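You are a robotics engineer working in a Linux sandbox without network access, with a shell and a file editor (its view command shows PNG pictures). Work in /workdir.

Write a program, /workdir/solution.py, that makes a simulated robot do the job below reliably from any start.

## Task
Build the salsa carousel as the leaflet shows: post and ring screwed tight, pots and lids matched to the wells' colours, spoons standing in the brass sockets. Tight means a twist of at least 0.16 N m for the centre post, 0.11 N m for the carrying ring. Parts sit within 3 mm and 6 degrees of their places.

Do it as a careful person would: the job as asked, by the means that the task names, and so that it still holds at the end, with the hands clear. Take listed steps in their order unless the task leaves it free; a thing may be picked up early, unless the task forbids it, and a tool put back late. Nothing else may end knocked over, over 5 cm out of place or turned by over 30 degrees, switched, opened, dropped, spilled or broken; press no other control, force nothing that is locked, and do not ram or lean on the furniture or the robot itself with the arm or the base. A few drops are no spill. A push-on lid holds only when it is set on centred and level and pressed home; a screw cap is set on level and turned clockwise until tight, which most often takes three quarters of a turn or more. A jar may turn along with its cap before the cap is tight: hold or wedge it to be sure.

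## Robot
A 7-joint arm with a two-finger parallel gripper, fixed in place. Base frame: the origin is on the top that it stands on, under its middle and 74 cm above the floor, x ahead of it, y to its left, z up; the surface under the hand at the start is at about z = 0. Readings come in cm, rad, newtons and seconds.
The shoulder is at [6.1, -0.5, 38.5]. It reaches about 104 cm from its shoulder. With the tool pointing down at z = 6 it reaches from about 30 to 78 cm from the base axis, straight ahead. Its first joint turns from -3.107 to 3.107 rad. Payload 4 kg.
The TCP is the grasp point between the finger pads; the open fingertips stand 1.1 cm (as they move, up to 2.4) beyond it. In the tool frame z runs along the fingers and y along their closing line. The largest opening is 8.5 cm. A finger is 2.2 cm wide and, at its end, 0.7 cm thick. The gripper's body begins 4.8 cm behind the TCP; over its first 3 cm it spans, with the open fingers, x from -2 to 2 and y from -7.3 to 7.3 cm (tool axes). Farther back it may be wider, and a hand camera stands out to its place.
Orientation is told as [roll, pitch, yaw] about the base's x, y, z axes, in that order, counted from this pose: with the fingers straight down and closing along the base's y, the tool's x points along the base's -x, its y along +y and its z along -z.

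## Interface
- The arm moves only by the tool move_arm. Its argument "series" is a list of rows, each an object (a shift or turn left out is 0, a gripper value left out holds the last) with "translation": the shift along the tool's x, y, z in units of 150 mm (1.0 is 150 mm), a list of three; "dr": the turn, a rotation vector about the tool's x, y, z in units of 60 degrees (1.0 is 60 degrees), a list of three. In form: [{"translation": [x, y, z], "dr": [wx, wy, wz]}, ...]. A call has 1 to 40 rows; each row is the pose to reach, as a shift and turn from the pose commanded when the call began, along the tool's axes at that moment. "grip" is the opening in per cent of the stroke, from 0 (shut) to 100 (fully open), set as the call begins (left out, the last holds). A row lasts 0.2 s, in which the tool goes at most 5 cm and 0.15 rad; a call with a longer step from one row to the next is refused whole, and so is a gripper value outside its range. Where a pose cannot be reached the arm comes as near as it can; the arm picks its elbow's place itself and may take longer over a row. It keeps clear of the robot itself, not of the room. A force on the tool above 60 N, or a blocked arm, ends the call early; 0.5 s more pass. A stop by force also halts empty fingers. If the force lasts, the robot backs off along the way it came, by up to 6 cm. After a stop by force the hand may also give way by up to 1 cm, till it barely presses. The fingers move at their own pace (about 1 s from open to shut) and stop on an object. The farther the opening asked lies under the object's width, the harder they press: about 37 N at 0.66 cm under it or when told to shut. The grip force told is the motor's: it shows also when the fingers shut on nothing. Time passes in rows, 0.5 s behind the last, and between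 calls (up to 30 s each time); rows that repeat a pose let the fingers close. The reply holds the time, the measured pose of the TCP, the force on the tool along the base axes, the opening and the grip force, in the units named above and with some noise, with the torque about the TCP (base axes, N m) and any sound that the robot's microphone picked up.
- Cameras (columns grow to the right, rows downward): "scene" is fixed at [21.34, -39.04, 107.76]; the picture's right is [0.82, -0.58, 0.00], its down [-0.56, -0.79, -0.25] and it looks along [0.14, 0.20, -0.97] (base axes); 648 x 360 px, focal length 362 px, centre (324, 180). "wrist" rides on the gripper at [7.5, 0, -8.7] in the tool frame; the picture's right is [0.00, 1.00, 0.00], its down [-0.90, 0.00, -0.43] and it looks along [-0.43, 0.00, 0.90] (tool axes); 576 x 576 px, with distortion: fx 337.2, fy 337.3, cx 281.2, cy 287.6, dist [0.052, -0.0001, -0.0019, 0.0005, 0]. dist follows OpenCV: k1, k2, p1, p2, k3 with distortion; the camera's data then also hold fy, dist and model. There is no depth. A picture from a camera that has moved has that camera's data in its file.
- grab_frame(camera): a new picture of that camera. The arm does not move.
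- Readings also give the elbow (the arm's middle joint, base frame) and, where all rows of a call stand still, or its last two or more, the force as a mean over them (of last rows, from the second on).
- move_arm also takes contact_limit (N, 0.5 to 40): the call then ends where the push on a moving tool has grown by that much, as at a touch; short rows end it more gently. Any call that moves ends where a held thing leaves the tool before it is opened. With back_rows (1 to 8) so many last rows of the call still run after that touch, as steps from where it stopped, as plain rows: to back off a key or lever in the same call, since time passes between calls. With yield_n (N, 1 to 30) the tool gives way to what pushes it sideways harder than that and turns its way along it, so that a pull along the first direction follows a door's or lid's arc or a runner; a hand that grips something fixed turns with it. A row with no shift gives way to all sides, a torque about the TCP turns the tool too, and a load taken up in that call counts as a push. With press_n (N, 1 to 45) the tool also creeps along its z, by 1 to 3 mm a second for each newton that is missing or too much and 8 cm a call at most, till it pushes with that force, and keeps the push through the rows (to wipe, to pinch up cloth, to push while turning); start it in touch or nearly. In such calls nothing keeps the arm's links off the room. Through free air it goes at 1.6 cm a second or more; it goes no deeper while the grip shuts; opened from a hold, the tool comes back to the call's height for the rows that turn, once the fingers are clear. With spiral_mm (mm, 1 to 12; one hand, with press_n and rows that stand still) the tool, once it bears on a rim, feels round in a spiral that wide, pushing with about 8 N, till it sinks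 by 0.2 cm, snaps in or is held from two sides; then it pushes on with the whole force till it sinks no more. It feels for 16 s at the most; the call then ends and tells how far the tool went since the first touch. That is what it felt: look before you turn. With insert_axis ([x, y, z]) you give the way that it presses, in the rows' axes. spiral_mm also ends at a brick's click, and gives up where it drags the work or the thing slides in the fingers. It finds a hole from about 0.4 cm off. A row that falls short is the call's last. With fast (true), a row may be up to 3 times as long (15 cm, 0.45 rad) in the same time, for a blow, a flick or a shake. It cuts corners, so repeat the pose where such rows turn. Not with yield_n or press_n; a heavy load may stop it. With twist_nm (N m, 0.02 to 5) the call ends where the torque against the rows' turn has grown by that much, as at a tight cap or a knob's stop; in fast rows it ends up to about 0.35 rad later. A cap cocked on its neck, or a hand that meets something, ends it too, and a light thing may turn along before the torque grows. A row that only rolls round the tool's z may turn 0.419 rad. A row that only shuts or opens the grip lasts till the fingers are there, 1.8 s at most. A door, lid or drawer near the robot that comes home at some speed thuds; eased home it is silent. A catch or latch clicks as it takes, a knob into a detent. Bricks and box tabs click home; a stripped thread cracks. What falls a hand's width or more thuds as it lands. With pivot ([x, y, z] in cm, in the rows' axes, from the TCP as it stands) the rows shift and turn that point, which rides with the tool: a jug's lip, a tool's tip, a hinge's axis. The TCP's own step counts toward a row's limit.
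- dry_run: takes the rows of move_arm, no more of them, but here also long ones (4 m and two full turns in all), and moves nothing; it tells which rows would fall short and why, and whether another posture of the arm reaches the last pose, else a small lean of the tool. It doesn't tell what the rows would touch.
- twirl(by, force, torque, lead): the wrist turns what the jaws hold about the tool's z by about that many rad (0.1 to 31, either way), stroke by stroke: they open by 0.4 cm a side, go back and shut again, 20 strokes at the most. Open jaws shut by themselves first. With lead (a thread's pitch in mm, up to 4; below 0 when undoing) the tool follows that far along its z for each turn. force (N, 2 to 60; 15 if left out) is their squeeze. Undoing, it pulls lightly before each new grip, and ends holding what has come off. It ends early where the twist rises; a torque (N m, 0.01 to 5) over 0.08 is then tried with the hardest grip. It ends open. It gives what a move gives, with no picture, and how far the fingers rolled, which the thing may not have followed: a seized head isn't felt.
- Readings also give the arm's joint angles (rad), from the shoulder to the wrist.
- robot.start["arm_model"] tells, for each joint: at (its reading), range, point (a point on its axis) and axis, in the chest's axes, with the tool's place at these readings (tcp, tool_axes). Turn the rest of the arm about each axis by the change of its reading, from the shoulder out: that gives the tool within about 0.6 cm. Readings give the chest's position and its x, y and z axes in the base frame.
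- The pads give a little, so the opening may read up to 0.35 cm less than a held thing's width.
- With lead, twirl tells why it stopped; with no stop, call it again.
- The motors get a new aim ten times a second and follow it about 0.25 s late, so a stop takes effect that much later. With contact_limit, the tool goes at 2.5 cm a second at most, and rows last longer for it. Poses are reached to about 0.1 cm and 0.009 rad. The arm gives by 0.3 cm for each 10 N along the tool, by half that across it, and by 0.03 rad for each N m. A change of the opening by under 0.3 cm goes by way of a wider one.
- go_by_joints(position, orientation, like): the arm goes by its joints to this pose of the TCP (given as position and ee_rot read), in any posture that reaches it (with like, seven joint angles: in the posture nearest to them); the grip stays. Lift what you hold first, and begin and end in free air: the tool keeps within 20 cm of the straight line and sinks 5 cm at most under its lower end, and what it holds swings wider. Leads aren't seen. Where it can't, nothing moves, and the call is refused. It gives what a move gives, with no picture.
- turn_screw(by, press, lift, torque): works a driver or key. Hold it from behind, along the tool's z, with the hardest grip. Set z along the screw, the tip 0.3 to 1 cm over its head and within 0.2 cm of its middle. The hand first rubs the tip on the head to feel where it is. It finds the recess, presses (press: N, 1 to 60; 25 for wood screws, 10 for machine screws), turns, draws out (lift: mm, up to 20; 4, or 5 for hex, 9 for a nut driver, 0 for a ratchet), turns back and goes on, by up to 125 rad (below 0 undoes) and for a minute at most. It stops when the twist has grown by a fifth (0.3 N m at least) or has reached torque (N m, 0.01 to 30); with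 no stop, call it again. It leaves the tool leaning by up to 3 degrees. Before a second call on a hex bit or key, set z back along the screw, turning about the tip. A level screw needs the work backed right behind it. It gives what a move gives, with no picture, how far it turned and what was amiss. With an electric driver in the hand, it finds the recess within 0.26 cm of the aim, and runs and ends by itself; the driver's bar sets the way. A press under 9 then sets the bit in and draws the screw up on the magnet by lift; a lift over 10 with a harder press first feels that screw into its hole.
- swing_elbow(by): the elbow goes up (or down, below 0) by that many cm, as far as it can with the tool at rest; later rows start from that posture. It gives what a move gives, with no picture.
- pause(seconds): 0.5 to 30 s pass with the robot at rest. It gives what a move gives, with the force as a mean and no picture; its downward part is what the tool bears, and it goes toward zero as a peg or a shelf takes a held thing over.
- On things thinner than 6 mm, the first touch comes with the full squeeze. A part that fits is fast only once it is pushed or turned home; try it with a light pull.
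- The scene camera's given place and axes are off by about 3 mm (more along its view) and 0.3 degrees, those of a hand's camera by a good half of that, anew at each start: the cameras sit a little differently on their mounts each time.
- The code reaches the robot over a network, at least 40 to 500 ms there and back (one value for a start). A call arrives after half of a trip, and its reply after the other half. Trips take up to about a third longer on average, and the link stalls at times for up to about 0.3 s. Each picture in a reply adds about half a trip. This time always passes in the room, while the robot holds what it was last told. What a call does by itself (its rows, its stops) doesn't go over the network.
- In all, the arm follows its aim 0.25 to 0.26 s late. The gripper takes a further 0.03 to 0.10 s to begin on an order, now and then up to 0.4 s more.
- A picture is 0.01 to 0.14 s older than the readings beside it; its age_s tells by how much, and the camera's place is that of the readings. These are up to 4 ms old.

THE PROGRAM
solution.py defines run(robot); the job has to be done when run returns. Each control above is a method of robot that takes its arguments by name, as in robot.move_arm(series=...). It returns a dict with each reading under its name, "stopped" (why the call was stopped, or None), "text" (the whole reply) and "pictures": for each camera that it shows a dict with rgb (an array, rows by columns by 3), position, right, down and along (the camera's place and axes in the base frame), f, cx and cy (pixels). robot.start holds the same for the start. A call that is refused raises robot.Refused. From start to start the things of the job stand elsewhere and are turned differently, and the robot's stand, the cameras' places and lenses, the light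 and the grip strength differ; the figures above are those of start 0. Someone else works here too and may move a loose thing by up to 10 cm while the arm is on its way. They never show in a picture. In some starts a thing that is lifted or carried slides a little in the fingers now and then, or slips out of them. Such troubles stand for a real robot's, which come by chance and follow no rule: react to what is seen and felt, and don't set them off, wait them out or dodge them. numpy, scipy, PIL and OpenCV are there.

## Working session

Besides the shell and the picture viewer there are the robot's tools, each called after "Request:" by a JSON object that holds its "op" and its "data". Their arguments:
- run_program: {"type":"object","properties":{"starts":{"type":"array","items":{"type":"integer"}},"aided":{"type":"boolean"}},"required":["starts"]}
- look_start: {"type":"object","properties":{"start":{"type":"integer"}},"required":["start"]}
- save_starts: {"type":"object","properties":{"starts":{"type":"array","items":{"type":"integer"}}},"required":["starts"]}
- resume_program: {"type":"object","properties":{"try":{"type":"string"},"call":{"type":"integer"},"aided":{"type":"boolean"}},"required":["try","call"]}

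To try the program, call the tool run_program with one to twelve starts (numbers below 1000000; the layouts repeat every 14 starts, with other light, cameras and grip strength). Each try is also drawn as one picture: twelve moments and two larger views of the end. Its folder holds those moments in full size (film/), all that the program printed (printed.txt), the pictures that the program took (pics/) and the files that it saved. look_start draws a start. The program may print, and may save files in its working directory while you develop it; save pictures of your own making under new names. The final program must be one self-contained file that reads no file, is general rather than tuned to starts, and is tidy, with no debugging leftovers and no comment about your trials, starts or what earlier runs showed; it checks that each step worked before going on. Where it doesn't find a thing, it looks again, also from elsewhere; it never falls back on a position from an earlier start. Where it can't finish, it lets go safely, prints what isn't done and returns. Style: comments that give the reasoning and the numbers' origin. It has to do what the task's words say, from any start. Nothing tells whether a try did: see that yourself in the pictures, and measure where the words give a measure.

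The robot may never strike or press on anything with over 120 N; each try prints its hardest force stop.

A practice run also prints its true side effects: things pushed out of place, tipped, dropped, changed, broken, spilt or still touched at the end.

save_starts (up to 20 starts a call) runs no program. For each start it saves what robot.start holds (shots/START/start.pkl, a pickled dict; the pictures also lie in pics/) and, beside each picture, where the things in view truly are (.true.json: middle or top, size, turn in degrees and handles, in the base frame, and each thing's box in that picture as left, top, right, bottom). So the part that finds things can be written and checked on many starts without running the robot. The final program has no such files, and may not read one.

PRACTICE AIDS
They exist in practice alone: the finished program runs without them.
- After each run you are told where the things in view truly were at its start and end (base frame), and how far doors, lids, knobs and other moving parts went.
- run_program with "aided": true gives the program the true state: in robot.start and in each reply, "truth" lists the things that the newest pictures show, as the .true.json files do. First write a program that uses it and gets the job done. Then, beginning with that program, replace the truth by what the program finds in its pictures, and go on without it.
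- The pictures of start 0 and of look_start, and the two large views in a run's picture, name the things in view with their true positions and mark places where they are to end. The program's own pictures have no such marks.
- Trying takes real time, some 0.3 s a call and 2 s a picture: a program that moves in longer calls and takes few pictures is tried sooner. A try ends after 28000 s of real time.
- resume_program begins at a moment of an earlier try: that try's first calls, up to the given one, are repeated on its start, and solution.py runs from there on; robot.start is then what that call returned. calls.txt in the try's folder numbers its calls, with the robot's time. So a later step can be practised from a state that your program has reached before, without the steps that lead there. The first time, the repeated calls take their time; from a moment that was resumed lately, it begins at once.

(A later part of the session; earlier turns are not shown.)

```bash
cd /workdir && sed -n 1020,1500p solution.py
```

```text
    def arc(self, goal):
        """A path from the aim to goal round the base, turning the wrist the way that avoids its last joint's end."""
        ends = []
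        for pose in self.aim, goal:
            lean, twist = wrist_angles(pose)
            ends.append(np.r_[np.linalg.norm(flat(pose.p - BASE_AXIS)), bearing(pose.p), pose.p[2], twist, lean])
        ends[0][3] += 2 * PI * np.round((self.joints[6] + PI - ends[0][3]) / (2 * PI))
        if min(self.aim.tilt, goal.tilt) < PI - FAR_LEAN - 0.03:  # then it is within its range at few twists
            ends[1:1] = [np.r_[end[:4], 0, 0, 0] for end in ends]
        steps = np.vstack([np.linspace(a, b, 50 // (len(ends) - 1)) for a, b in zip(ends, ends[1:])])
        path = [Pose(BASE_AXIS + r * level(angle) + z * UP, rot_z(angle) @ rot(lean) @ hand_axes(twist))
                for r, angle, z, twist, *lean in steps]
        return [pose + max(-mast_gap(pose), 0) * unit(flat(pose.p - MAST)) for pose in path]

    def follow(self, path):
        for leg in legs([self.aim] + path, 3.5 if self.load else 4.2):
            if not self.rows(leg) and (self.pose.distance(leg[-1]) > 1.5 or self.pose.angle(leg[-1]) > 0.2):
                self.stuck = True
                raise Trouble('the arm did not get through')

    def raise_elbow(self):
        """The elbow drifts sideways as the hand turns, and that uses up the wrist's range."""
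        axis = unit(self.pose(WRIST) - SHOULDER)
        out = np.cross(axis, np.cross(self.reply['elbow'] - SHOULDER, axis))
        sag = np.linalg.norm(out) * np.hypot(*axis[:2]) - out[2]
        if sag > 2.5:
            self.call('swing_elbow', by=float(sag))

    def untangle(self):
        """Brings an arm that is stuck or has flipped its wrist back to the usual posture, high over everything."""
        if self.stuck or abs(self.joints[4]) > 2.2 or self.joints[5] < -0.3:
            self.rise_to(40)
            self.stuck, angle = False, float(np.clip(bearing(self.aim.p), -1.3, 1.3))
            self.call('go_by_joints', position=(BASE_AXIS + 45 * level(angle) + 40 * UP).tolist(),
                      orientation=[0, 0, wrap(angle + PI)], like=[angle, 0.5, 0, 1.5, 0, 1.1, 0])
            self.aim = self.pose

    def grip(self, width):
        self.rows([self.aim], touching=True, grip=float(np.clip(100 * width / STROKE, 0, 100)))

    def twist(self, readings):
        """The torque about the vertical, as a mean: single readings scatter by 0.025 N m."""
        torques = [self.reply['wrist_torque'][2]]
        while len(torques) < readings:
            self.call('pause', seconds=0.5)
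            torques.append(self.reply['wrist_torque'][2])
        return np.mean(torques)


# ---------------------------------------------------------------- the room

PLATE = Box((-8.8, -12.8, 6), (12.5, 22.2, 9.7))  # the robot's mounting plate, which overhangs the table


def clear_of_plate(place, radius):
    """The nearest place from which a thing of that radius can rise past the plate."""
    while True:
        out = flat(place - np.clip(place, PLATE.middle - PLATE.half, PLATE.middle + PLATE.half))
        if np.linalg.norm(out) > radius + 2:
            return place
        place = place + 0.2 * (unit(out) if out.any() else level(bearing(place)))


class Room:
    """The height of the things with these points, on a grid, widened by each of several gaps."""

    CELL, CORNER, SHAPE = 0.25, np.array([-40.0, -90.0]), (560, 720)
    GAPS = (0.25, 0.5, 0.75, 1.0, 1.5, 2.0)

    def __init__(self, points):
        top = np.zeros(self.SHAPE, np.float32)
        np.maximum.at(top, self.cells(points), points[:, 2])
        self.tops = {gap: cv2.dilate(top, self.disc(gap)) for gap in self.GAPS}
        self.narrowed = cv2.erode(self.tops[0.25], self.disc(0.5))

    def disc(self, radius):
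        return cv2.getStructuringElement(cv2.MORPH_ELLIPSE, (2 * int(radius / self.CELL) + 1,) * 2)

    def cells(self, points):
        index = np.clip((points[..., :2] - self.CORNER) / self.CELL, 0, np.array(self.SHAPE) - 1).astype(int)
        return index[..., 0], index[..., 1]

    def rise(self, points, gap=2.0):
        """How far the points have to rise to clear everything within gap of them."""
        return np.max(self.tops[gap][self.cells(points)] - points[..., 2], -1)

    def gap(self, points):
        """The sideways room round the points, which they also keep on their way down; below 0, how deep they hit."""
        cells = self.cells(points)
        for gap in reversed(self.GAPS):
            rise = np.max(self.tops[gap][cells] - points[:, 2])
            if rise < -0.1:
                return gap
        return min(-rise, 0)

    def resting(self, part, places, axes):
        """Where the part's middle is if it rests at the places: on the table, or on top of what stands there."""
        points = (part.skin - part.middle) @ axes.T
        points = np.vstack([points[points[:, 2].argmin()], thinned(points[points[:, 2] < 0.2], 40)])
        table, under = -points[0, 2], self.cells(places[:, None] + points)
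        middles, lower = [(places + table * UP)[self.narrowed[self.cells(places)] == 0]], table
        for ground in self.narrowed, self.tops[0.25]:  # close beside a thing, or on its very rim
            heights = np.max(ground[under] - points[:, 2], 1)
            middles.append((places + np.outer(heights, UP))[(heights > lower + 0.4) & (heights < table + 12)])
            lower = heights
        return np.vstack(middles)


# ---------------------------------------------------------------- keeping track of the things

def grid(centre, span, step):
    """Places on the table round centre, as far as the arm can work there."""
    ticks = np.arange(-span, span + 0.1, step)
    places = np.stack(np.meshgrid(centre[0] + ticks, centre[1] + ticks, [0.0]), -1).reshape(-1, 3)
    out = np.linalg.norm(places - BASE_AXIS, axis=1)
    return places[(out > 18) & (out < 85) & (np.linalg.norm(places - flat(centre), axis=1) < span)]


class World:
    """Where everything is, as last seen, and how to move the hand among it."""

    def __init__(self, robot):
        self.arm = Arm(robot)
        self.tint = (0, 0)  # the table's, in this light
        self.bench = None   # an outline within which there surely is table
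        self.leaflet, self.foot, self.block = make_leaflet(), make_foot(), make_block()
        self.bearing, self.turntable, self.post, self.ring = make_bearing(), make_turntable(), make_post(), make_ring()
        self.pots = [make_pot(colour) for colour in COLOURS]
        self.lids = [make_lid(colour) for colour in COLOURS]
        self.spoons = [make_spoon(k + 1) for k in range(3)]
        self.small = [*self.pots, *self.lids, self.bearing, self.ring, self.post]
        # From large to small: what is found rules out its own patch of the table for the rest.
        self.laid_out = [self.foot, self.turntable, self.block, *self.small]
        self.kit = self.laid_out + self.spoons

    # Moving

    def room(self, *without):
        parts = [part for part in [self.leaflet] + self.kit if part.pose and part not in (*without, self.arm.load)]
        return Room(np.vstack([PLATE.skin()] + [part.pose(part.skin) for part in parts]))

    def hand(self, width=None):
        return hand_skin(round(min(self.arm.width if width is None else width, STROKE), 1))

    def overhang(self, point):
        """How far the point is outside the bench; below 0, how far inside."""
        return -cv2.pointPolygonTest(self.bench, (float(point[0]), float(point[1])), True)

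    def raised(self, room, path):
        """The path, raised where it comes near something. A held part is kept low, so that it can't fall far."""
        hand, load, heights = self.hand(), self.arm.load, []
        gone = lengths([Pose(flat(pose.p), pose.R) for pose in path], 1, 1 / 8)
        for pose, way in zip(path, gone):
            gap = 1.0 if min(way, gone[-1] - way) < 4 else 2.0  # the arm is slow and exact near the ends
            points = pose(hand)
            # A held part may slide 3 cm. An empty hand passes over the 12 cm spoons, wherever they have been put.
            rise = room.rise(pose(load.offset(load.skin[::3])), gap) + 3 if load else 12.5 - points[:, 2].min()
            heights.append(pose.p[2] + max(rise, room.rise(points, gap) + 1.5, 0))
        # Up 2 cm early and down 2 cm late, on ramps.
        heights = np.max(heights - np.maximum(np.abs(np.subtract.outer(gone, gone)) - 2, 0), 1)
        return [Pose(flat(pose.p) + z * UP, pose.R) for pose, z in zip(path, heights)]

    def route(self, goal):
        """The way to goal; with a load, the one that keeps it lowest and over the table."""
        room, arc = self.room(), self.arm.arc(goal)
        if not self.arm.load:
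            return self.raised(room, arc)
        side, options = np.cross(UP, unit(flat(goal.p - arc[0].p))), []
        for bulge, late in [(0, 1)] + list(itertools.product((6, -6, 12, -12, 18, -18), (1, 2))):
            swerve = bulge * np.sin(PI * np.linspace(0, 1, len(arc)) ** late)
            path = self.raised(room, [pose + out * side for pose, out in zip(arc, swerve)])
            heights = [pose.p[2] for pose in path]
            strain = max(0, *(-ease(pose) for pose in path[2:-2:2]))
            risk = max(0, *(self.overhang(pose.p) - 3 for pose in path))
            options.append((-max(heights) - np.mean(heights) - 0.15 * abs(bulge) - 30 * strain - 2 * risk, path))
        return best(options)[1]

    def go(self, goal):
        """Takes the hand to goal: straight up, over or round what is in the way, and straight down."""
        arm = self.arm
        if np.linalg.norm(flat(goal.p - arm.aim.p)) > 0.4 or arm.aim.angle(goal) > 0.08:
            if not arm.load:
                arm.untangle()
            path = self.route(goal)
            arm.rise_to(path[0].p[2])
            if not arm.load:
                arm.raise_elbow()
            arm.follow(path)
        if arm.aim.distance(goal) > 0.3 or arm.aim.angle(goal) > 0.02:
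            arm.follow([goal])

    def viewpoint(self, point, height, twist):
        """A pose from which the camera sees point, with the wrist as near that twist as may be."""
        room, options = self.room(), []
        # What lies behind the mast is seen from beside it.
        point = BASE_AXIS + rot_z(min(LAST_BEARING - 0.1 - bearing(point), 0)) @ (point - BASE_AXIS)
        height += self.arm.load.offset.p[2] if self.arm.load else 0
        for turn, pitch, higher in itertools.product(np.arange(0.8, 5.5, 0.2), (0, 0.2, 0.4), (0, 6, 12)):
            # The camera looks 0.44 rad toward the fingers; the point is put a little to their free side.
            axes = hand_axes(bearing(point) + turn, pitch)
            sight = axes @ np.array([-np.sin(0.3), 0, np.cos(0.3)])
            eye = point + sight * (height + higher + 8.7 - point[2]) / sight[2]
            pose = Pose(eye - axes @ self.arm.camera.p, axes)
            if ease(pose) > 0.5 and room.rise(pose(self.hand())) < -1.5:
                options.append((-abs(turn - twist) - pitch - 0.2 * higher, pose))
        return best(options)[1] if options else self.lookout(bearing(point))

    def lookout(self, angle):
        """From here, leaning by 0.35 rad, the camera looks nearly straight down and sees the arm's whole reach."""
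        return Pose(BASE_AXIS + 42 * level(angle) + 34 * UP, hand_axes(angle + PI, 0.35))

    # Seeing

    def look(self, pose=None):
        if pose:
            self.go(pose)
        view = self.arm.look()
        view.paints = paint_map(view, self.tint)
        return view

    def look_round(self, point, height=24):
        twists = (1.0, 2.4, 3.9, 5.3) if self.arm.joints[6] < 0 else (5.3, 3.9, 2.4, 1.0)
        return [self.look(self.viewpoint(point, height, twist)) for twist in twists]

    def others(self, part):
        return [(other.bodies, other.pose) for other in self.kit if other.pose and other is not part]

    def fit_resting(self, views, part, pose):
        """Fits a part that may have slid or turned a little on what it rests on."""
        turn = min(0.8 / part.size, 0.3) if part.alike != ROUND or pose.tilt > 0.1 else 0
        # The block's long sides fit wherever it is along them, so it is tried at several places.
        shifts, ends = (range(-6, 7), lambda x, y, z: abs(x) > 7.95) if part is self.block else ([0], None)
        others, options = self.others(part), []
        for shift in shifts:
            start = pose * Pose((shift, 0, 0))
            found = fit(views, part.bodies, start, (0.6, 0.6, 0, 0, 0, turn), Pose(start(part.middle)), others, ends)
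            options.append((found.support - 2 / np.sqrt(found.count + 1) + 0.04 * (shift == 0), found))
        return best(options)[1]

    def fit_level(self, views, part, pose, free):
        """Fits a part as resting at pose, unless its free fit is clearly better. Views tell height and tilt poorly.

        Seen from all round, a part that does sit high or tilted fits some 0.2 worse. Brass mirrors false edges.
        """
        resting, margin = self.fit_resting(views, part, pose), 0.25 if part in (self.bearing, self.ring) else 0.1
        return resting if resting.support > free.support - margin else free

    def mounted(self):
        return self.turntable.base is self.foot

    def shift_to(self, part, pose):
        """Notes a new pose. The foot is out of sight under the mounted turntable, so it goes by that."""
        if part is self.turntable and self.mounted():
            self.foot.put(upright(*pose.p[:2]))
        part.put(pose, part.base)

    def confirm(self, part, views):
        """Measures a part anew, or what it is seated on. What isn't where it was counts as lost."""
        if part.rides_on(self.foot) or part is self.foot:
            measured = [self.turntable if self.mounted() else self.foot]
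        else:
            measured = [part.base or part]
        for thing in measured + [part] * (part in self.spoons and part.base is not None):
            found = self.fit_resting(views, thing, thing.pose)
            if found.count < 12:
                continue
            # A spoon's hollow may face any way, and the turntable spins freely.
            if thing in self.spoons and not thing.fallen or thing is self.turntable and found.support < 0.75:
                found = fit_any_turn(views, thing, thing.pose, self.others(thing))
            if found.support < 0.45:
                (self.foot if thing is self.turntable and self.mounted() else thing).lose()
                raise Trouble('the %s is not where it was' % thing.name)
            self.shift_to(thing, found.pose)

    # Finding

    def free_places(self, part):
        """A grid of the places where the part could stand: not in another, nor behind the leaflet."""
        places = grid(BASE_AXIS, 85, 0.25 if part.radius < 2.2 else 0.5 if part.radius < 12 else 0.7)
        for other in [self.leaflet] + self.laid_out:
            if other.pose:
                local = other.pose.inv()(places)[:, :2]
                if other in (self.leaflet, self.block):
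                    inside = np.all((local > other.skin.min(0)[:2] - 0.5) & (local < other.skin.max(0)[:2] + 0.5), 1)
                else:
                    inside = np.linalg.norm(local, axis=1) < other.radius
                places = places[~inside]
        return places

    def find(self, part, views):
        """Searches the views, by its colours, for a part that stands on the table."""
        options = []
        for score, pose in candidates(views, part, self.free_places(part)):
            found = Fit(pose, 1, 0)
            for _ in range(0 if part is self.leaflet else 2):  # colours may place it farther off than one fit reaches
                found = self.fit_resting(views, part, found.pose)
            if found.support > 0.5 and score > (0.85 if part is self.leaflet else 0.5):
                options.append((score * found.support, found.pose))
        if options:
            part.put(best(options)[1])
        return bool(options)

    def calibrate(self, views, parts):
        for part, pose in zip(parts, calibrate(views, [(part.bodies, part.pose) for part in parts])):
            part.put(pose)

    def mark_bench(self, parts):
        """The leaflet stands square to the table, which runs on from the parts to past the robot's 7 cm foot."""
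        points = np.vstack([part.pose(part.skin) for part in parts])
        inward = self.leaflet.pose.R[:, 1]
        front = points - np.outer(points @ inward + 7, inward)
        self.bench = cv2.convexHull(np.float32(np.vstack([points, front])[:, :2]))

    def sweep(self, angles):
        """Views of the table at these bearings, by which its tint is judged anew."""
        views = [self.look(self.lookout(angle)) for angle in angles]
        self.tint = table_tint(views)
        for view in views:
            view.paints = paint_map(view, self.tint)
        return views

    def foot_bearing(self):
        """Looks ever farther to both sides of the hand till the foot shows. The kit is laid out round it."""
        start = bearing(self.arm.aim.p)
        for angle in sorted(np.arange(-1.6, LAST_BEARING, 0.4), key=lambda angle: abs(angle - start)):
            if self.find(self.foot, self.sweep([angle])):
                self.foot.lose()  # one view places it only roughly
                return bearing(self.foot.last.p)
        return start

    def survey(self):
        """Finds the kit, sweeping outward from the foot, and calibrates the wrist camera on it."""
        self.arm.rise_to(36)  # over the leaflet, the tallest thing here
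        self.arm.grip(STROKE)
        ahead = np.clip(self.foot_bearing(), 0.5 - LAST_BEARING, LAST_BEARING - 0.7)
        first = [ahead + turn for turn in (-0.5, -0.1, 0.3, 0.7)]
        first = first if bearing(self.arm.aim.p) < ahead + 0.1 else first[::-1]
        further = [ahead + turn for turn in (1.1, 1.5, -0.9, -1.3, -1.7, -2.1)]
        views, close = self.sweep(first), []
        for angle in [angle for angle in further if abs(angle) < LAST_BEARING] + first:
            if all([part.pose or self.find(part, views) for part in (self.leaflet, self.foot)]):
                if not close:
                    # Seen from all round and from near and far, the foot tells how the camera really sits.
                    close = [self.look(self.viewpoint(self.foot.pose.p + 2 * UP, height, twist))
                             for height, twist in ((26, 0.9), (15, PI), (22, 5.3))]
                    self.calibrate(views + close, [self.foot])
                if all([part.pose or self.find(part, views + close) for part in self.laid_out]):
                    break
            views.append(self.look(self.lookout(angle)))
        if not close:
            raise Trouble('the leaflet or the foot is not to be seen')
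        found = [part for part in self.laid_out if part.pose]
        self.calibrate(views + close, found)
        self.mark_bench(found)
        for spoon, hole in zip(self.spoons, HOLES):
            spoon.base, spoon.offset = self.block, upright(*hole[:2], 0.6, PI / 2)

    def search(self, part, views, centre, span, guesses, floor):
        """How well the views show the part, standing or lying, anywhere round centre; and its pose there."""
        room, known, places = self.room(), self.others(part), grid(centre, span, 0.35 if span < 20 else 0.5)
        picks = rummage(views, part, known, lambda axes: room.resting(part, places, axes) + floor * UP)
        fits = [fit_freely(views, part, pose, known) for pose in picks + guesses]
        fits = [found for found in fits if found.count > 30 and overlap(part, found.pose, known) < 0.25]
        if not fits:
            return 0.0, None

        def worth(found):
            # With shade and glare, a part need not show its colour all over.
            return found.support * min(coat_share(views, part, found.pose, known) / 0.4, 1)

        found = max(fits, key=worth)
        if part.alike != ROUND:
            found = fit_freely(views, part, fit_any_turn(views, part, found.pose, known).pose, known)
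        score, pose, axis = worth(found), found.pose, found.pose.R[:, 2]
        middle = pose(part.middle)
        rests = [upright(*middle[:2], floor)] + [guess for guess in guesses if guess.tilt < 0.001]
        rests = [upright(*middle[:2], rest.p[2], pose.yaw) for rest in rests
                 if pose.tilt < 0.25 and np.linalg.norm(rest(part.middle) - middle) < 0.6]
        if part in self.spoons and abs(axis[2]) < 0.07 and middle[2] < 0.9:  # its handle lies flat on the table
            rests = [Pose(flat(pose.p) + 0.5 * UP, rot(np.cross(axis, unit(flat(axis)))) @ pose.R)]
        return score, self.fit_level(views, part, rests[0], found).pose if rests else pose

    def leads(self, part, last, guesses, floor):
        """Where to look closely for a part: where it was last, then at what wider and wider views suggest."""
        if last:
            yield last
            yield self.search(part, self.look_round(flat(last.p), 38), last.p, 30, guesses, floor)[1]
        ahead = bearing(self.leaflet.pose.p)
        angles = np.linspace(ahead - 1.7, min(ahead + 0.8, LAST_BEARING), 8)
        views = [self.look(self.lookout(angle)) for angle in angles]
        yield self.search(part, views, BASE_AXIS, 85, guesses, floor)[1]

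    def locate(self, part, guesses):
        """Finds a part that has been moved or has fallen. The foot is found by the turntable once that covers it."""
        sought = self.turntable if part is self.foot and self.mounted() else part
        floor = sought.offset.p[2] if sought is not part else 0.0
        options = [(0.6, None)]  # wood grain and other things' edges can bear out about that much of any shape
        for lead in filter(None, self.leads(sought, part.last, guesses, floor)):
            options.append(self.search(sought, self.look_round(flat(lead.p)), lead.p, 14, guesses + [lead], floor))
            if options[-1][0] > 0.68:
                break
        pose = best(options)[1]
        if not pose:
            raise Missing('the %s is not to be seen' % part.name)
        if part is self.block and part.last and pose.angle(part.last) > PI / 2:
            pose = pose * spin(PI)  # its ends look alike, but its holes aren't all still full
        self.shift_to(sought, pose)


# ---------------------------------------------------------------- taking things and setting them down

PADS = Pose((0, 0, 1.2))  # the middle of the shut fingers' pads, in the tool's axes
LEAN = 1.15               # the most that the hand may lean; the wrist is then still 13 cm over the TCP
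PITCHES = np.linspace(-0.8, 0.8, 11)


class Seat(collections.namedtuple('Seat', 'base offset')):
    @property
    def pose(self):
        return self.base.pose * self.offset

    def spun(self):
        return [Seat(self.base, self.offset * spin(k * 2 * PI / ROUND)) for k in range(ROUND)]


class Handling(World):

    def merit(self, room, tool, width):
        """How good a pose of the hand is: room round the fingers first, then ease for the arm. Below 0 it is bad."""
        gap, slack = room.gap(tool(self.hand(width))), ease(tool)
        if tool.tilt < PI - FAR_LEAN:  # it arrives upright, and takes up its lean on the spot
            lean = swing(tool.R[:, 2])
            slack = min(slack, *(ease(Pose(tool.p + 9 * UP, rot(-k / 4 * lean) @ tool.R)) + 0.5 for k in range(5)))
        return min(gap, 1.5) + 3 * min(gap, 0) + 0.1 * min(slack, 4) + 5 * min(slack, 0)

    def best_seat(self, room, part, seats, grip):
        def worth(seat):
            tool = seat.pose * grip
            # With the camera on the outer side, the seat stays in view below the part.
            outward = flat(tool.p - self.foot.pose.p) @ tool.R[:, 0] / 6 if seat.base.rides_on(self.foot) else 0
            # A screw is set on with the wrist wound back.
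            return (self.merit(room, tool, part.girth + 1.0) + 0.4 * outward
                    - 0.03 * abs(wrist_angles(tool)[1] - (5.3 if part.torque else PI)))

        return best((worth(seat), seat) for seat in seats)

    def top_grips(self, part, seats):
        """The grips from above, in the part's axes, each with how well it suits the taking and one of the seats."""
        room = self.room(part)
        for grip in part.grips:
            tools = [part.pose * turn * grip for turn in part.spins()]
            take, tool = best((self.merit(room, tool, part.girth + 1.8) - 0.02 * abs(wrist_angles(tool)[1] - PI), tool)
                              for tool in tools)
            if take > -1.5:
                give = self.best_seat(room, part, seats, grip)[0]
                worth = min(take, give) + 0.3 * (take + give) - (PI - grip.tilt) - 0.8 * part.end_on(grip.inv())
                yield worth, part.pose.inv() * tool, part.girth

    def righting(self, part, grip, girth):
        """The lean of the hand that sets the part upright, or from its head on its side; None if there is none."""
        slant = np.arctan2(-grip.R[2, 0], -grip.R[2, 2])  # the part's tilt under an upright hand
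        for lean in np.clip(-slant, -LEAN, LEAN) * np.linspace(1, 0.5, 16):
            tool = Pose(R=hand_axes(0, lean))
            stood = tool * grip.inv()
            if tool(self.hand(girth))[:, 2].min() > stood(part.skin)[:, 2].min() + 0.3 * abs(lean):
                return tool if stood.tilt < part.steady or part.pose.tilt > 2.7 and stood.tilt < 1.75 else None
        return None

    def side_grips(self, part, pose, room):
        """The grips from all round that the hand can come straight down to, each with its use and its width.

        One that is square across the part and leans toward its top can right it. Others, of no use, only move it.
        """
        own, skin, axis = Room(pose(part.skin)), pose(part.skin), pose.R[:, 2]
        for (rank, height), turn, pitch in itertools.product(enumerate(part.waists), range(16), PITCHES):
            waist = Pose(pose(height * UP), hand_axes(heading(axis) + turn * PI / 8, pitch))
            x, y, z = waist.inv()(skin).T
            across = y[(np.abs(x) < 1.1) & (z < 1.2)]
            girth, skew = np.ptp(across), abs(axis @ waist.R[:, 1])
            # The fingertips go 1.2 cm past the waist, as far as what lies below lets them.
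            tool = waist * Pose((0, across.min() + girth / 2, 1.2 - fingertip(girth)))
```

```bash
cd /workdir && sed -n 1500,1970p solution.py
```

```text
            tool = waist * Pose((0, across.min() + girth / 2, 1.2 - fingertip(girth)))
            tips = self.hand(girth)[self.hand(girth)[:, 2] > fingertip(girth) - 0.1]
            tool += max(room.rise(tool(tips), 0.25) + 0.15, 0) * UP
            fits = girth < STROKE - 1.4 and own.rise(tool(self.hand(girth + 1.4)), 0.25) < 0
            if fits and tool(tips)[:, 2].min() < waist.p[2] - 0.1:
                grip = pose.inv() * tool
                lean = skew < 0.1 and self.righting(part, grip, girth)
                use = 6 - 3 * min((lean * grip.inv()).tilt, 0.8) + lean.tilt - PI if lean else -3 * skew
                in_view = grip.R[2, 0] < 0  # the camera is on the side of the part's foot
                yield use + in_view - 0.5 * rank - 0.5 * abs(pitch), grip, girth

    def judged(self, room, pose, grips):
        """Those of the side grips that the hand has room for, each with its worth."""
        for use, grip, girth in grips:
            merit = self.merit(room, pose * grip, girth + 1.2)
            if merit > -1.5:
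                yield use + merit + 10 * min(merit - 0.4, 0), grip, girth

    def stays(self, part):
        """Measures the part in a new picture; tells whether it is about as it was thought to be."""
        before = part.pose
        self.confirm(part, [self.look()])
        return part.pose.distance(before) < 0.8 and part.pose.angle(before) < 0.4

    def approach(self, part, grip, back):
        """Brings the open fingers round the part, coming in against back; tells whether the grip still suits it."""
        arm = self.arm
        self.go(part.pose * grip + 7 * back)
        if not self.stays(part):
            return False
        arm.line(part.pose * grip + 3.5 * back)
        arm.line(part.pose * grip, contact_limit=4)
        if arm.pose.distance(part.pose * grip) > 0.5:
            part.lose()
            raise Trouble('the fingers met something')
        # Things get moved while the arm is on its way, so the last word is a picture from between the fingers.
        if not self.stays(part):
            arm.shift(7 * back)
            return False
        arm.settle(part.pose * grip)
        return True

    def take(self, part, seats=()):
        """Grips a part from above, so that it can go into one of the seats; or else in any way, to put it down."""
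        arm = self.arm
        for _ in range(3):
            room = self.room(part)
            grips = list(self.top_grips(part, seats) if seats
                         else self.judged(room, part.pose, part.handles or self.side_grips(part, part.pose, room)))
            if not grips:
                part.lose()
                raise Trouble('there is no room for the hand')
            _, grip, girth = best(grips)
            arm.grip(girth + (1.8 if seats else 1.2))
            if self.approach(part, grip, -part.pose.R @ grip.R[:, 2] if seats else UP):
                break
        else:
            raise Trouble('it keeps changing its place')
        arm.grip(0)
        if not (girth - 0.35 if seats else 0.3) < arm.width < girth + 0.35:
            part.lose()
            raise Trouble('the fingers did not close on it as they should')
        # The pads centre and align the part across themselves; along them the hand's small miss stays in the grip.
        miss = arm.pose.inv() * part.pose * grip
        part.base, part.offset = arm, Pose(miss.p * (1, 0, 1), rot(rotvec(miss.R) * (0, 1, 0))) * grip.inv()
        arm.load, arm.load_width = part, arm.width

    def lift(self, part):
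        self.arm.shift((3.2 if part in self.spoons else 0.8) * UP, step=1.0)
        out = clear_of_plate(part.pose.p, part.radius) - part.pose.p
        if out.any() and not self.arm.shift(out, contact_limit=8):
            raise Trouble('it does not come out from under the plate')

    def measure_held(self, part, view, doubt=False):
        """Finds how the part sits in the fingers; tells whether it has slid along the pads or swung between them."""
        views, before = [view.from_hand()], part.offset
        if part.end_on(before):
            return False
        # A spoon that hangs by its bowl swings at a touch, and only the short edge at its tip shows that.
        tip, sway = (lambda x, y, z: z < 0.25, 0.1) if part in self.spoons and before.tilt > 2.5 else (None, 0.012)

        def worth(found):
            return found.support - 1 / np.sqrt(found.count + 1)  # few edges are easily matched by chance

        def unmoved():
            return fit(views, part.bodies, before, (0.08, 0.08, 0.08, 0, sway, 0), PADS, ends=tip)

        def slid(x, z, pitch):
            start = PADS * Pose((x, 0, z), rot([0, pitch, 0])) * PADS.inv() * before
            return fit(views, part.bodies, start, (0.5, 0.12, 0.6, 0, 0.12, 0), PADS, ends=tip)

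        # One view tells depth poorly, so a wide search has to be clearly better than the grip as it was made.
        found = unmoved()
        if found.support < 0.75 and part is self.turntable:  # the hub's facets twist it as the fingers shut
            before = max(found, fit_any_turn(views, part, before, ()), key=worth).pose
            found = unmoved()
        if found.support < 0.7 or doubt:
            wide = slid(0, 0, 0)
            if wide.support < 0.75:
                starts = itertools.product((0, -0.8, 0.8), (0, 1, 2, 3), (0, -0.22, 0.22, -0.44, 0.44))
                wide = max(itertools.starmap(slid, starts), key=worth)
            if worth(wide) > worth(found) + (0.03 if doubt else 0.1):
                found = wide
        part.offset = found.pose if found.support > 0.5 else before
        return part.offset.distance(before) > 0.35 or part.offset.angle(before) > 0.05

    def set_in(self, part, seats):
        """Carries the held part over the handiest of the seats, lines it up by sight, and lowers it in."""
        arm, doubt = self.arm, False
        seat = self.best_seat(self.room(), part, seats, part.offset.inv())[1]
        hover = part.depth + (5 if part in self.spoons else 3)  # a spoon's tip then shows clear of its socket

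        def tool(height):
            return seat.pose * part.offset.inv() + (part.travel + height) * UP

        for _ in range(5):
            view = self.look(tool(hover))
            slid = self.measure_held(part, view, doubt)
            if slid and part.torque:
                raise Trouble('it has slid in the fingers')  # it has to turn about the hand's own axis
            if part is not self.turntable:  # that one hides the foot
                self.confirm(seat.base, [view])
            if slid and (arm.aim.distance(tool(hover)) > 0.8 or arm.aim.angle(tool(0)) > 0.1):
                seat = self.best_seat(self.room(), part, seats, part.offset.inv())[1]
                continue
            if arm.line(tool(part.depth + 0.5), contact_limit=5) and self.lower(part, tool(0)):
                return seat
            early = arm.pose.p[2] - tool(part.depth).p[2]
            if part in self.spoons and 0.3 < early < 2:  # it has slid down, which one view can't tell from a swing
                part.put(part.pose + -early * UP, arm)
            arm.shift((tool(hover).p[2] - arm.aim.p[2]) * UP, step=1.0)
            if doubt:
                break
            doubt = True
        raise Trouble('it does not go into its seat')

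    def lower(self, part, home):
        """Lowers till touch, and feels for the opening if that is on a rim; tells whether the hand got to home."""
        arm, above = self.arm, home + (part.depth + 0.5) * UP
        # Rubbing round would spin the turntable along under a spoon, and would swing what is held from the side.
        # Those tap instead, slowly. A socket takes a spoon from 1.2 mm off, so six taps 2 mm out leave no gap.
        taps = part in self.spoons or home.tilt < PI - FAR_LEAN
        step, slack = (0.25, 1.0) if taps else (0.5, 0.45)
        for attempt in range(7 if taps else 4):
            if not attempt:
                arm.settle(above)
            elif taps:
                arm.rise_to(above.p[2])
                arm.settle(above + 0.2 * level(attempt * PI / 3))
            else:
                arm.rows([arm.aim] * 2, press_n=8, spiral_mm=3, insert_axis=(-UP @ arm.aim.R).tolist())
                arm.aim = arm.pose
            if arm.shift((home.p[2] - slack - 0.2 - arm.aim.p[2]) * UP, step=step, contact_limit=5, touching=True):
                return False
            high = arm.pose.p[2] - home.p[2]
            if high < min(part.depth / 2, slack) or high > part.depth + 0.4:
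                break
        return -slack < high < part.depth / 2

    def back_off(self):
        self.arm.grip(self.arm.width + 1.0)
        self.arm.line(backed(self.arm.aim, 6))

    def let_go(self, part, pose, base=None):
        self.arm.load = None
        part.put(pose, base)
        self.back_off()

    def clear_spots(self, room, part):
        """A choice of the places on the table that are least crowded, and off where the turntable is to be."""
        places = np.array([place for place in grid(BASE_AXIS, 66, 1.0) if self.overhang(place) < -2])
        footprint = np.vstack([circle(r, 0, 36) for r in np.linspace(0.5, part.size, 8)])
        crowd = np.sum(room.tops[1.5][room.cells(places[:, None] + footprint)] > 0, 1)
        if self.foot.pose and part is not self.turntable:
            crowd += np.linalg.norm(places - self.foot.pose.p, axis=1) < self.turntable.radius + part.size + 2
            crowd += (places - self.foot.pose.p) @ self.leaflet.pose.R[:, 0] < -8  # the plate and mast are there
        return thinned(places[crowd == crowd.min()], 60)

    def spoon_holes(self):
        """The empty sockets and holes of the block."""
        seats = [Seat(self.turntable, upright(*socket[:2], 1.4)) for socket in SOCKETS]
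        seats += [Seat(self.block, upright(*hole[:2], 0.6)) for hole in HOLES]
        taken = [spoon.pose for spoon in self.spoons if spoon.pose and spoon is not self.arm.load]
        return [seat for seat in seats if seat.base.pose and all(seat.pose.distance(pose) > 1.5 for pose in taken)]

    def stances(self, room, part, attitude):
        """Where the hand can set the part down at this attitude, each with a worth that takes in the next grip."""
        rest = attitude * part.offset
        drop = -flat(rest(part.middle)) - rest(part.skin)[:, 2].min() * UP
        grips = [(0, part.grips[0], part.girth + 0.6)]
        if rest.tilt > part.steady + 0.05:
            grips = sorted(self.side_grips(part, rest + drop, Room(np.zeros((1, 3)))), key=lambda grip: -grip[0])[:6]
        for spot, turn in itertools.product(self.clear_spots(room, part), range(16)):
            tool = upright(*spot, turn * PI / 8) * (attitude + drop)
            now = min(self.merit(room, pose, self.arm.width + 1.0) for pose in (tool + 0.5 * UP, backed(tool, 6)))
            later = [worth for worth, _, _ in self.judged(room, tool * part.offset, grips if now > 0 else ())]
            yield 3 * now + max(later, default=-20) - max(grips[0][0], 0) - 0.03 * tool.distance(self.arm.aim), tool

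    def put_down(self, part):
        """Sets the held part down: upright if the hand can lean that far, else so that a next grip can right it."""
        arm = self.arm
        self.measure_held(part, self.look())
        room, grip = self.room(), part.offset.inv()
        righted = self.righting(part, grip, arm.width)
        if righted and part in self.spoons:  # it would hardly stand by itself
            seats, righted = [seat for hole in self.spoon_holes() for seat in hole.spun()], None
            try:
                if self.best_seat(room, part, seats, grip)[0] > 0:
                    seat = self.set_in(part, seats)
                    return self.let_go(part, seat.pose, seat.base)
            except Trouble:  # if it is still in the hand, it goes on the table after all, for a fresh grip
                if not arm.load:
                    raise
        options = list(self.stances(room, part, Pose(R=arm.aim.R)))
        options += [(worth + 8, tool) for worth, tool in (self.stances(room, part, righted) if righted else ())]
        self.go(best(options)[1] + 3 * UP)
        arm.shift(-4.5 * UP, step=0.5, contact_limit=4, touching=True)
        self.let_go(part, part.pose)
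        part.lose()  # it may have rolled or toppled


# ---------------------------------------------------------------- building the carousel

class Job(Handling):

    def __init__(self, robot):
        super().__init__(robot)
        # The leaflet's order, with each part's seat. It shows the spoons with their hollows outward.
        stack = (self.bearing, 1.8), (self.turntable, 2.8), (self.post, 6.5), (self.ring, 15.05)
        self.seat = {part: Seat(self.foot, upright(0, 0, z)) for part, z in stack}
        self.seat.update((pot, Seat(self.turntable, upright(*well[:2], 0.8))) for pot, well in zip(self.pots, WELLS))
        self.seat.update((lid, Seat(pot, upright(0, 0, 4.6))) for lid, pot in zip(self.lids, self.pots))
        self.seat.update((spoon, Seat(self.turntable, upright(*socket[:2], 1.4, heading(socket))))
                         for spoon, socket in zip(self.spoons, SOCKETS))
        self.undone = list(self.seat)

    def seats(self, part):
        """The part's seat at the turns that it may take; the turntable at those that leave the rest in easy reach."""
        if part in self.spoons:
            return [self.seat[part]]
        seats = self.seat[part].spun()
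        return sorted(seats, key=lambda seat: -self.ease_later(seat.pose))[:4] if part is self.turntable else seats

    def ease_later(self, table):
        worst = [max(ease(table * Pose(well + 5.5 * UP, hand_axes(heading(well) + PI + turn, -0.2)))
                     for turn in (-0.5, 0, 0.5)) for well in WELLS]
        for spoon, turn in itertools.product(self.spoons, (0, PI)):
            worst.append(max(min(ease(spoon.pose * spin(turn) * grip), ease(table * self.seat[spoon].offset * grip))
                             for grip in spoon.grips[::3]))
        return min(worst)

    # Screwing

    def turn(self, part, angle, **options):
        """Turns the held part about its axis; below 0 is clockwise, which tightens."""
        arm, count = self.arm, int(abs(angle) / 0.13) + 1
        axis = Pose(arm.aim(part.offset.p))
        return arm.rows([axis * spin(angle * (k + 1) / count) * axis.inv() * arm.aim for k in range(count)],
                        touching=True, **options)

    def stroke(self, part):
        """Turns as far as the wrist goes, pressing lightly; tells how far, and whether the part still runs free."""
        before = self.arm.pose
        # Running free takes under 0.05 N m.
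        free = self.turn(part, -np.clip(self.arm.joints[6] + 2.5, 0.3, 2.6), press_n=4.5, twist_nm=0.08)
        return self.arm.pose.angle(before), free

    def wind_back(self, part):
        """Opens, turns the hand back (by half a turn for the flat ring) and grips again on the spindle's axis."""
        arm = self.arm
        arm.grip(2 * part.radius + 1.3)
        arm.raise_elbow()
        turn = 2.5 - arm.joints[6] if part.alike == ROUND else PI
        start = Pose(flat(self.foot.pose.p) + arm.aim.p[2] * UP, hand_axes(arm.aim.yaw + PI))
        arm.settle(start)
        for shares in np.linspace(0, 1, 17)[1:].reshape(2, -1):
            arm.rows([Pose(start.p, rot_z(share * turn) @ start.R) for share in shares])
        arm.settle(Pose(start.p, rot_z(turn) @ start.R))
        arm.grip(0)
        part.offset = Pose(part.offset.p * UP, part.offset.R)

    def tighten(self, part):
        """Turns on in small steps till the twist is 30 % over the task's; tells the twist that it came to."""
        twists = []
        for _ in range(20):
            self.turn(part, -0.04)
            twists.append(self.arm.twist(4))
            twist = np.mean(twists[-2:])
            if len(twists) > 1 and twist > 1.3 * part.torque or len(twists) > 4 and twist < 0.04:
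                return twist
        return np.mean(twists[-5:])  # a weak grip slips before that

    def start_thread(self, part):
        turned, free = self.stroke(part)
        if not free:
            self.turn(part, min(turned + 0.3, 2.9))
            raise Trouble('it went on crooked')

    def screw(self, part):
        """Screws the held part down and tight. Both threads take about four turns."""
        free = True
        for _ in range(30):
            if self.arm.joints[6] < -1.7:
                self.wind_back(part)
            if free:
                free = self.stroke(part)[1]
                continue
            twist = self.tighten(part)
            if twist > 1.1 * part.torque:
                print('%s: tight at %.2f N m' % (part.name, twist))
                return
            free = True
        raise Trouble('it does not come tight')

    # Checking

    def misfit(self, part, pose):
        """How far a pose is from the part's seat, as a share of the 3 mm and 6 degrees that the task allows."""
        off = self.seat[part].pose.inv() * pose
        gauge = np.minimum(part.middle, 3.5)  # a spoon may lean in its socket, so it is judged lower down
        turn = off.angle(Pose()) if part in self.spoons else off.tilt
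        return max(np.linalg.norm(off(gauge) - gauge) / 0.3, turn / np.radians(6))

    def seated(self, part, views):
        others = self.others(part)
        pose = fit_any_turn(views, part, part.pose, others).pose if part in self.spoons else part.pose
        found = fit_freely(views, part, pose, others)
        rested = self.fit_level(views, part, pose, found) if len(views) > 1 else found
        return (found.support + rested.support) / 2 > 0.55 and self.misfit(part, rested.pose) < 1

    def verify(self, part):
        """Checks a part that has just been let go; one view tells depth poorly, so in doubt from all round."""
        views = [self.look()]
        self.confirm(self.foot, views)
        if not self.seated(part, views):
            views = self.look_round(part.pose(part.middle), max(24, part.pose.p[2] + 14))
            self.confirm(self.foot, views)
            if not self.seated(part, views):
                part.lose()
                raise Trouble('it is not in its seat')

    def inspect(self):
        """A last look from all round. The bearing and the pots are covered now, but they set their covers' places."""
        views = self.look_round(self.foot.pose.p + 9 * UP, 27)
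        self.confirm(self.foot, views)
        self.undone = [part for part in self.seat
                       if part not in [self.bearing] + self.pots and not self.seated(part, views)]
        for part in reversed(self.undone):
            part.lose()

    # The steps

    def find_lost(self):
        for part in self.kit:
            if part.offset is None:
                # A part that sits down in a seat rests on nothing that the search knows of.
                kind = next((kind for kind in (self.pots, self.lids) if part in kind), [part])
                seats = self.spoon_holes() if part in self.spoons else [self.seat[k] for k in kind if k in self.seat]
                guesses = [seat.pose * spin(turn) for seat in seats if seat.base.pose for turn in (0, PI / 2)]
                self.locate(part, guesses + [part.last] * bool(part.last))

    def set_aside(self, part):
        self.take(part)
        self.lift(part)
        self.put_down(part)
        self.find_lost()

    def make_way(self):
        """Moves aside what stands where the turntable is drawn out to, or where it is to end.

        If its hub is under the plate or behind the mast, it is then dragged out by a socket.
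        """
        table = self.turntable
        hemmed_in = not self.in_seat(table) and not any(self.top_grips(table, self.seats(table)))
        forward = hemmed_in * max(MAST[0] + 9 - table.pose.p[0], 0) * level(0)
        yard = clear_of_plate(table.pose.p + forward, table.radius)
        for part in self.small:
            apart = min(np.linalg.norm(flat(part.pose.p - place)) for place in (self.foot.pose.p, yard))
            if part.base is None and apart < table.radius + part.radius + 0.3:
                self.set_aside(part)
        if hemmed_in:
            self.take(table)
            self.arm.shift(flat(yard - table.pose.p), step=1.0, contact_limit=12)
            self.let_go(table, upright(*table.pose.p[:2], 0, table.pose.yaw))

    def in_seat(self, part):
        """It may have dropped into its seat, or have been left there. What is on its thread must not be lifted."""
        return self.misfit(part, part.pose) < (3 if part.torque else 1)

    def stand_up(self, part):
        """Moves and rights a part till it can be gripped from above."""
        for _ in range(5):
            if self.in_seat(part) or not part.fallen and any(self.top_grips(part, self.seats(part))):
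                return
            self.set_aside(part)
        raise Trouble('it does not stay upright')

    def fit_part(self, part):
        if part is self.turntable:
            self.make_way()
        else:
            self.stand_up(part)
        seat, there = self.seat[part], self.in_seat(part)
        if part.torque or not there:
            self.take(part, self.seats(part))
        if not there:
            self.lift(part)
            self.set_in(part, self.seats(part))
            if part.torque:
                self.start_thread(part)
        try:
            if part.torque:
                self.screw(part)
        finally:
            if part.pose:
                turn = 0 if part in self.spoons else part.pose.yaw - seat.pose.yaw
                self.let_go(part, seat.pose * spin(turn), seat.base)
        self.verify(part)

    def recover(self):
        """Frees the hand, finds what has got lost, and makes sure of the carousel's place."""
        if self.arm.load:
            self.find_lost()  # first, so that nothing is put down on it
            self.put_down(self.arm.load)
        else:
            self.back_off()
        self.find_lost()
        self.confirm(self.foot, [self.look(self.viewpoint(self.foot.pose.p, 24, self.arm.joints[6] + PI))])

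    def persist(self, name, action):
        setbacks = 0
        while setbacks < 10:
            try:
                if setbacks:
                    self.recover()
                self.find_lost()
                return action()
            except Trouble as trouble:
                print('%s: %s' % (name, trouble))
                setbacks += 5 if isinstance(trouble, Missing) else 1
        raise Trouble('giving up on the ' + name)

    def build(self):
        self.survey()
        for _ in range(3):
            while self.undone:
                self.persist(self.undone[0].name, lambda: self.fit_part(self.undone[0]))
                del self.undone[0]
            self.persist('last check', self.inspect)
            if not self.undone:
                return

    def stand_clear(self):
        try:
            if self.arm.load:
                self.put_down(self.arm.load)
        except Trouble:
            self.arm.shift(-self.arm.aim.p[2] * UP, step=0.5, contact_limit=4, touching=True)
            self.arm.load = None
        self.back_off()
        self.arm.rise_to(30)


def run(robot):
    job = Job(robot)
    for action in job.build, job.stand_clear:
        try:
            action()
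        except Trouble as trouble:
            print(trouble)
    print('Not done: ' + ', '.join(part.name for part in job.undone) if job.undone else 'The carousel is built.')
```

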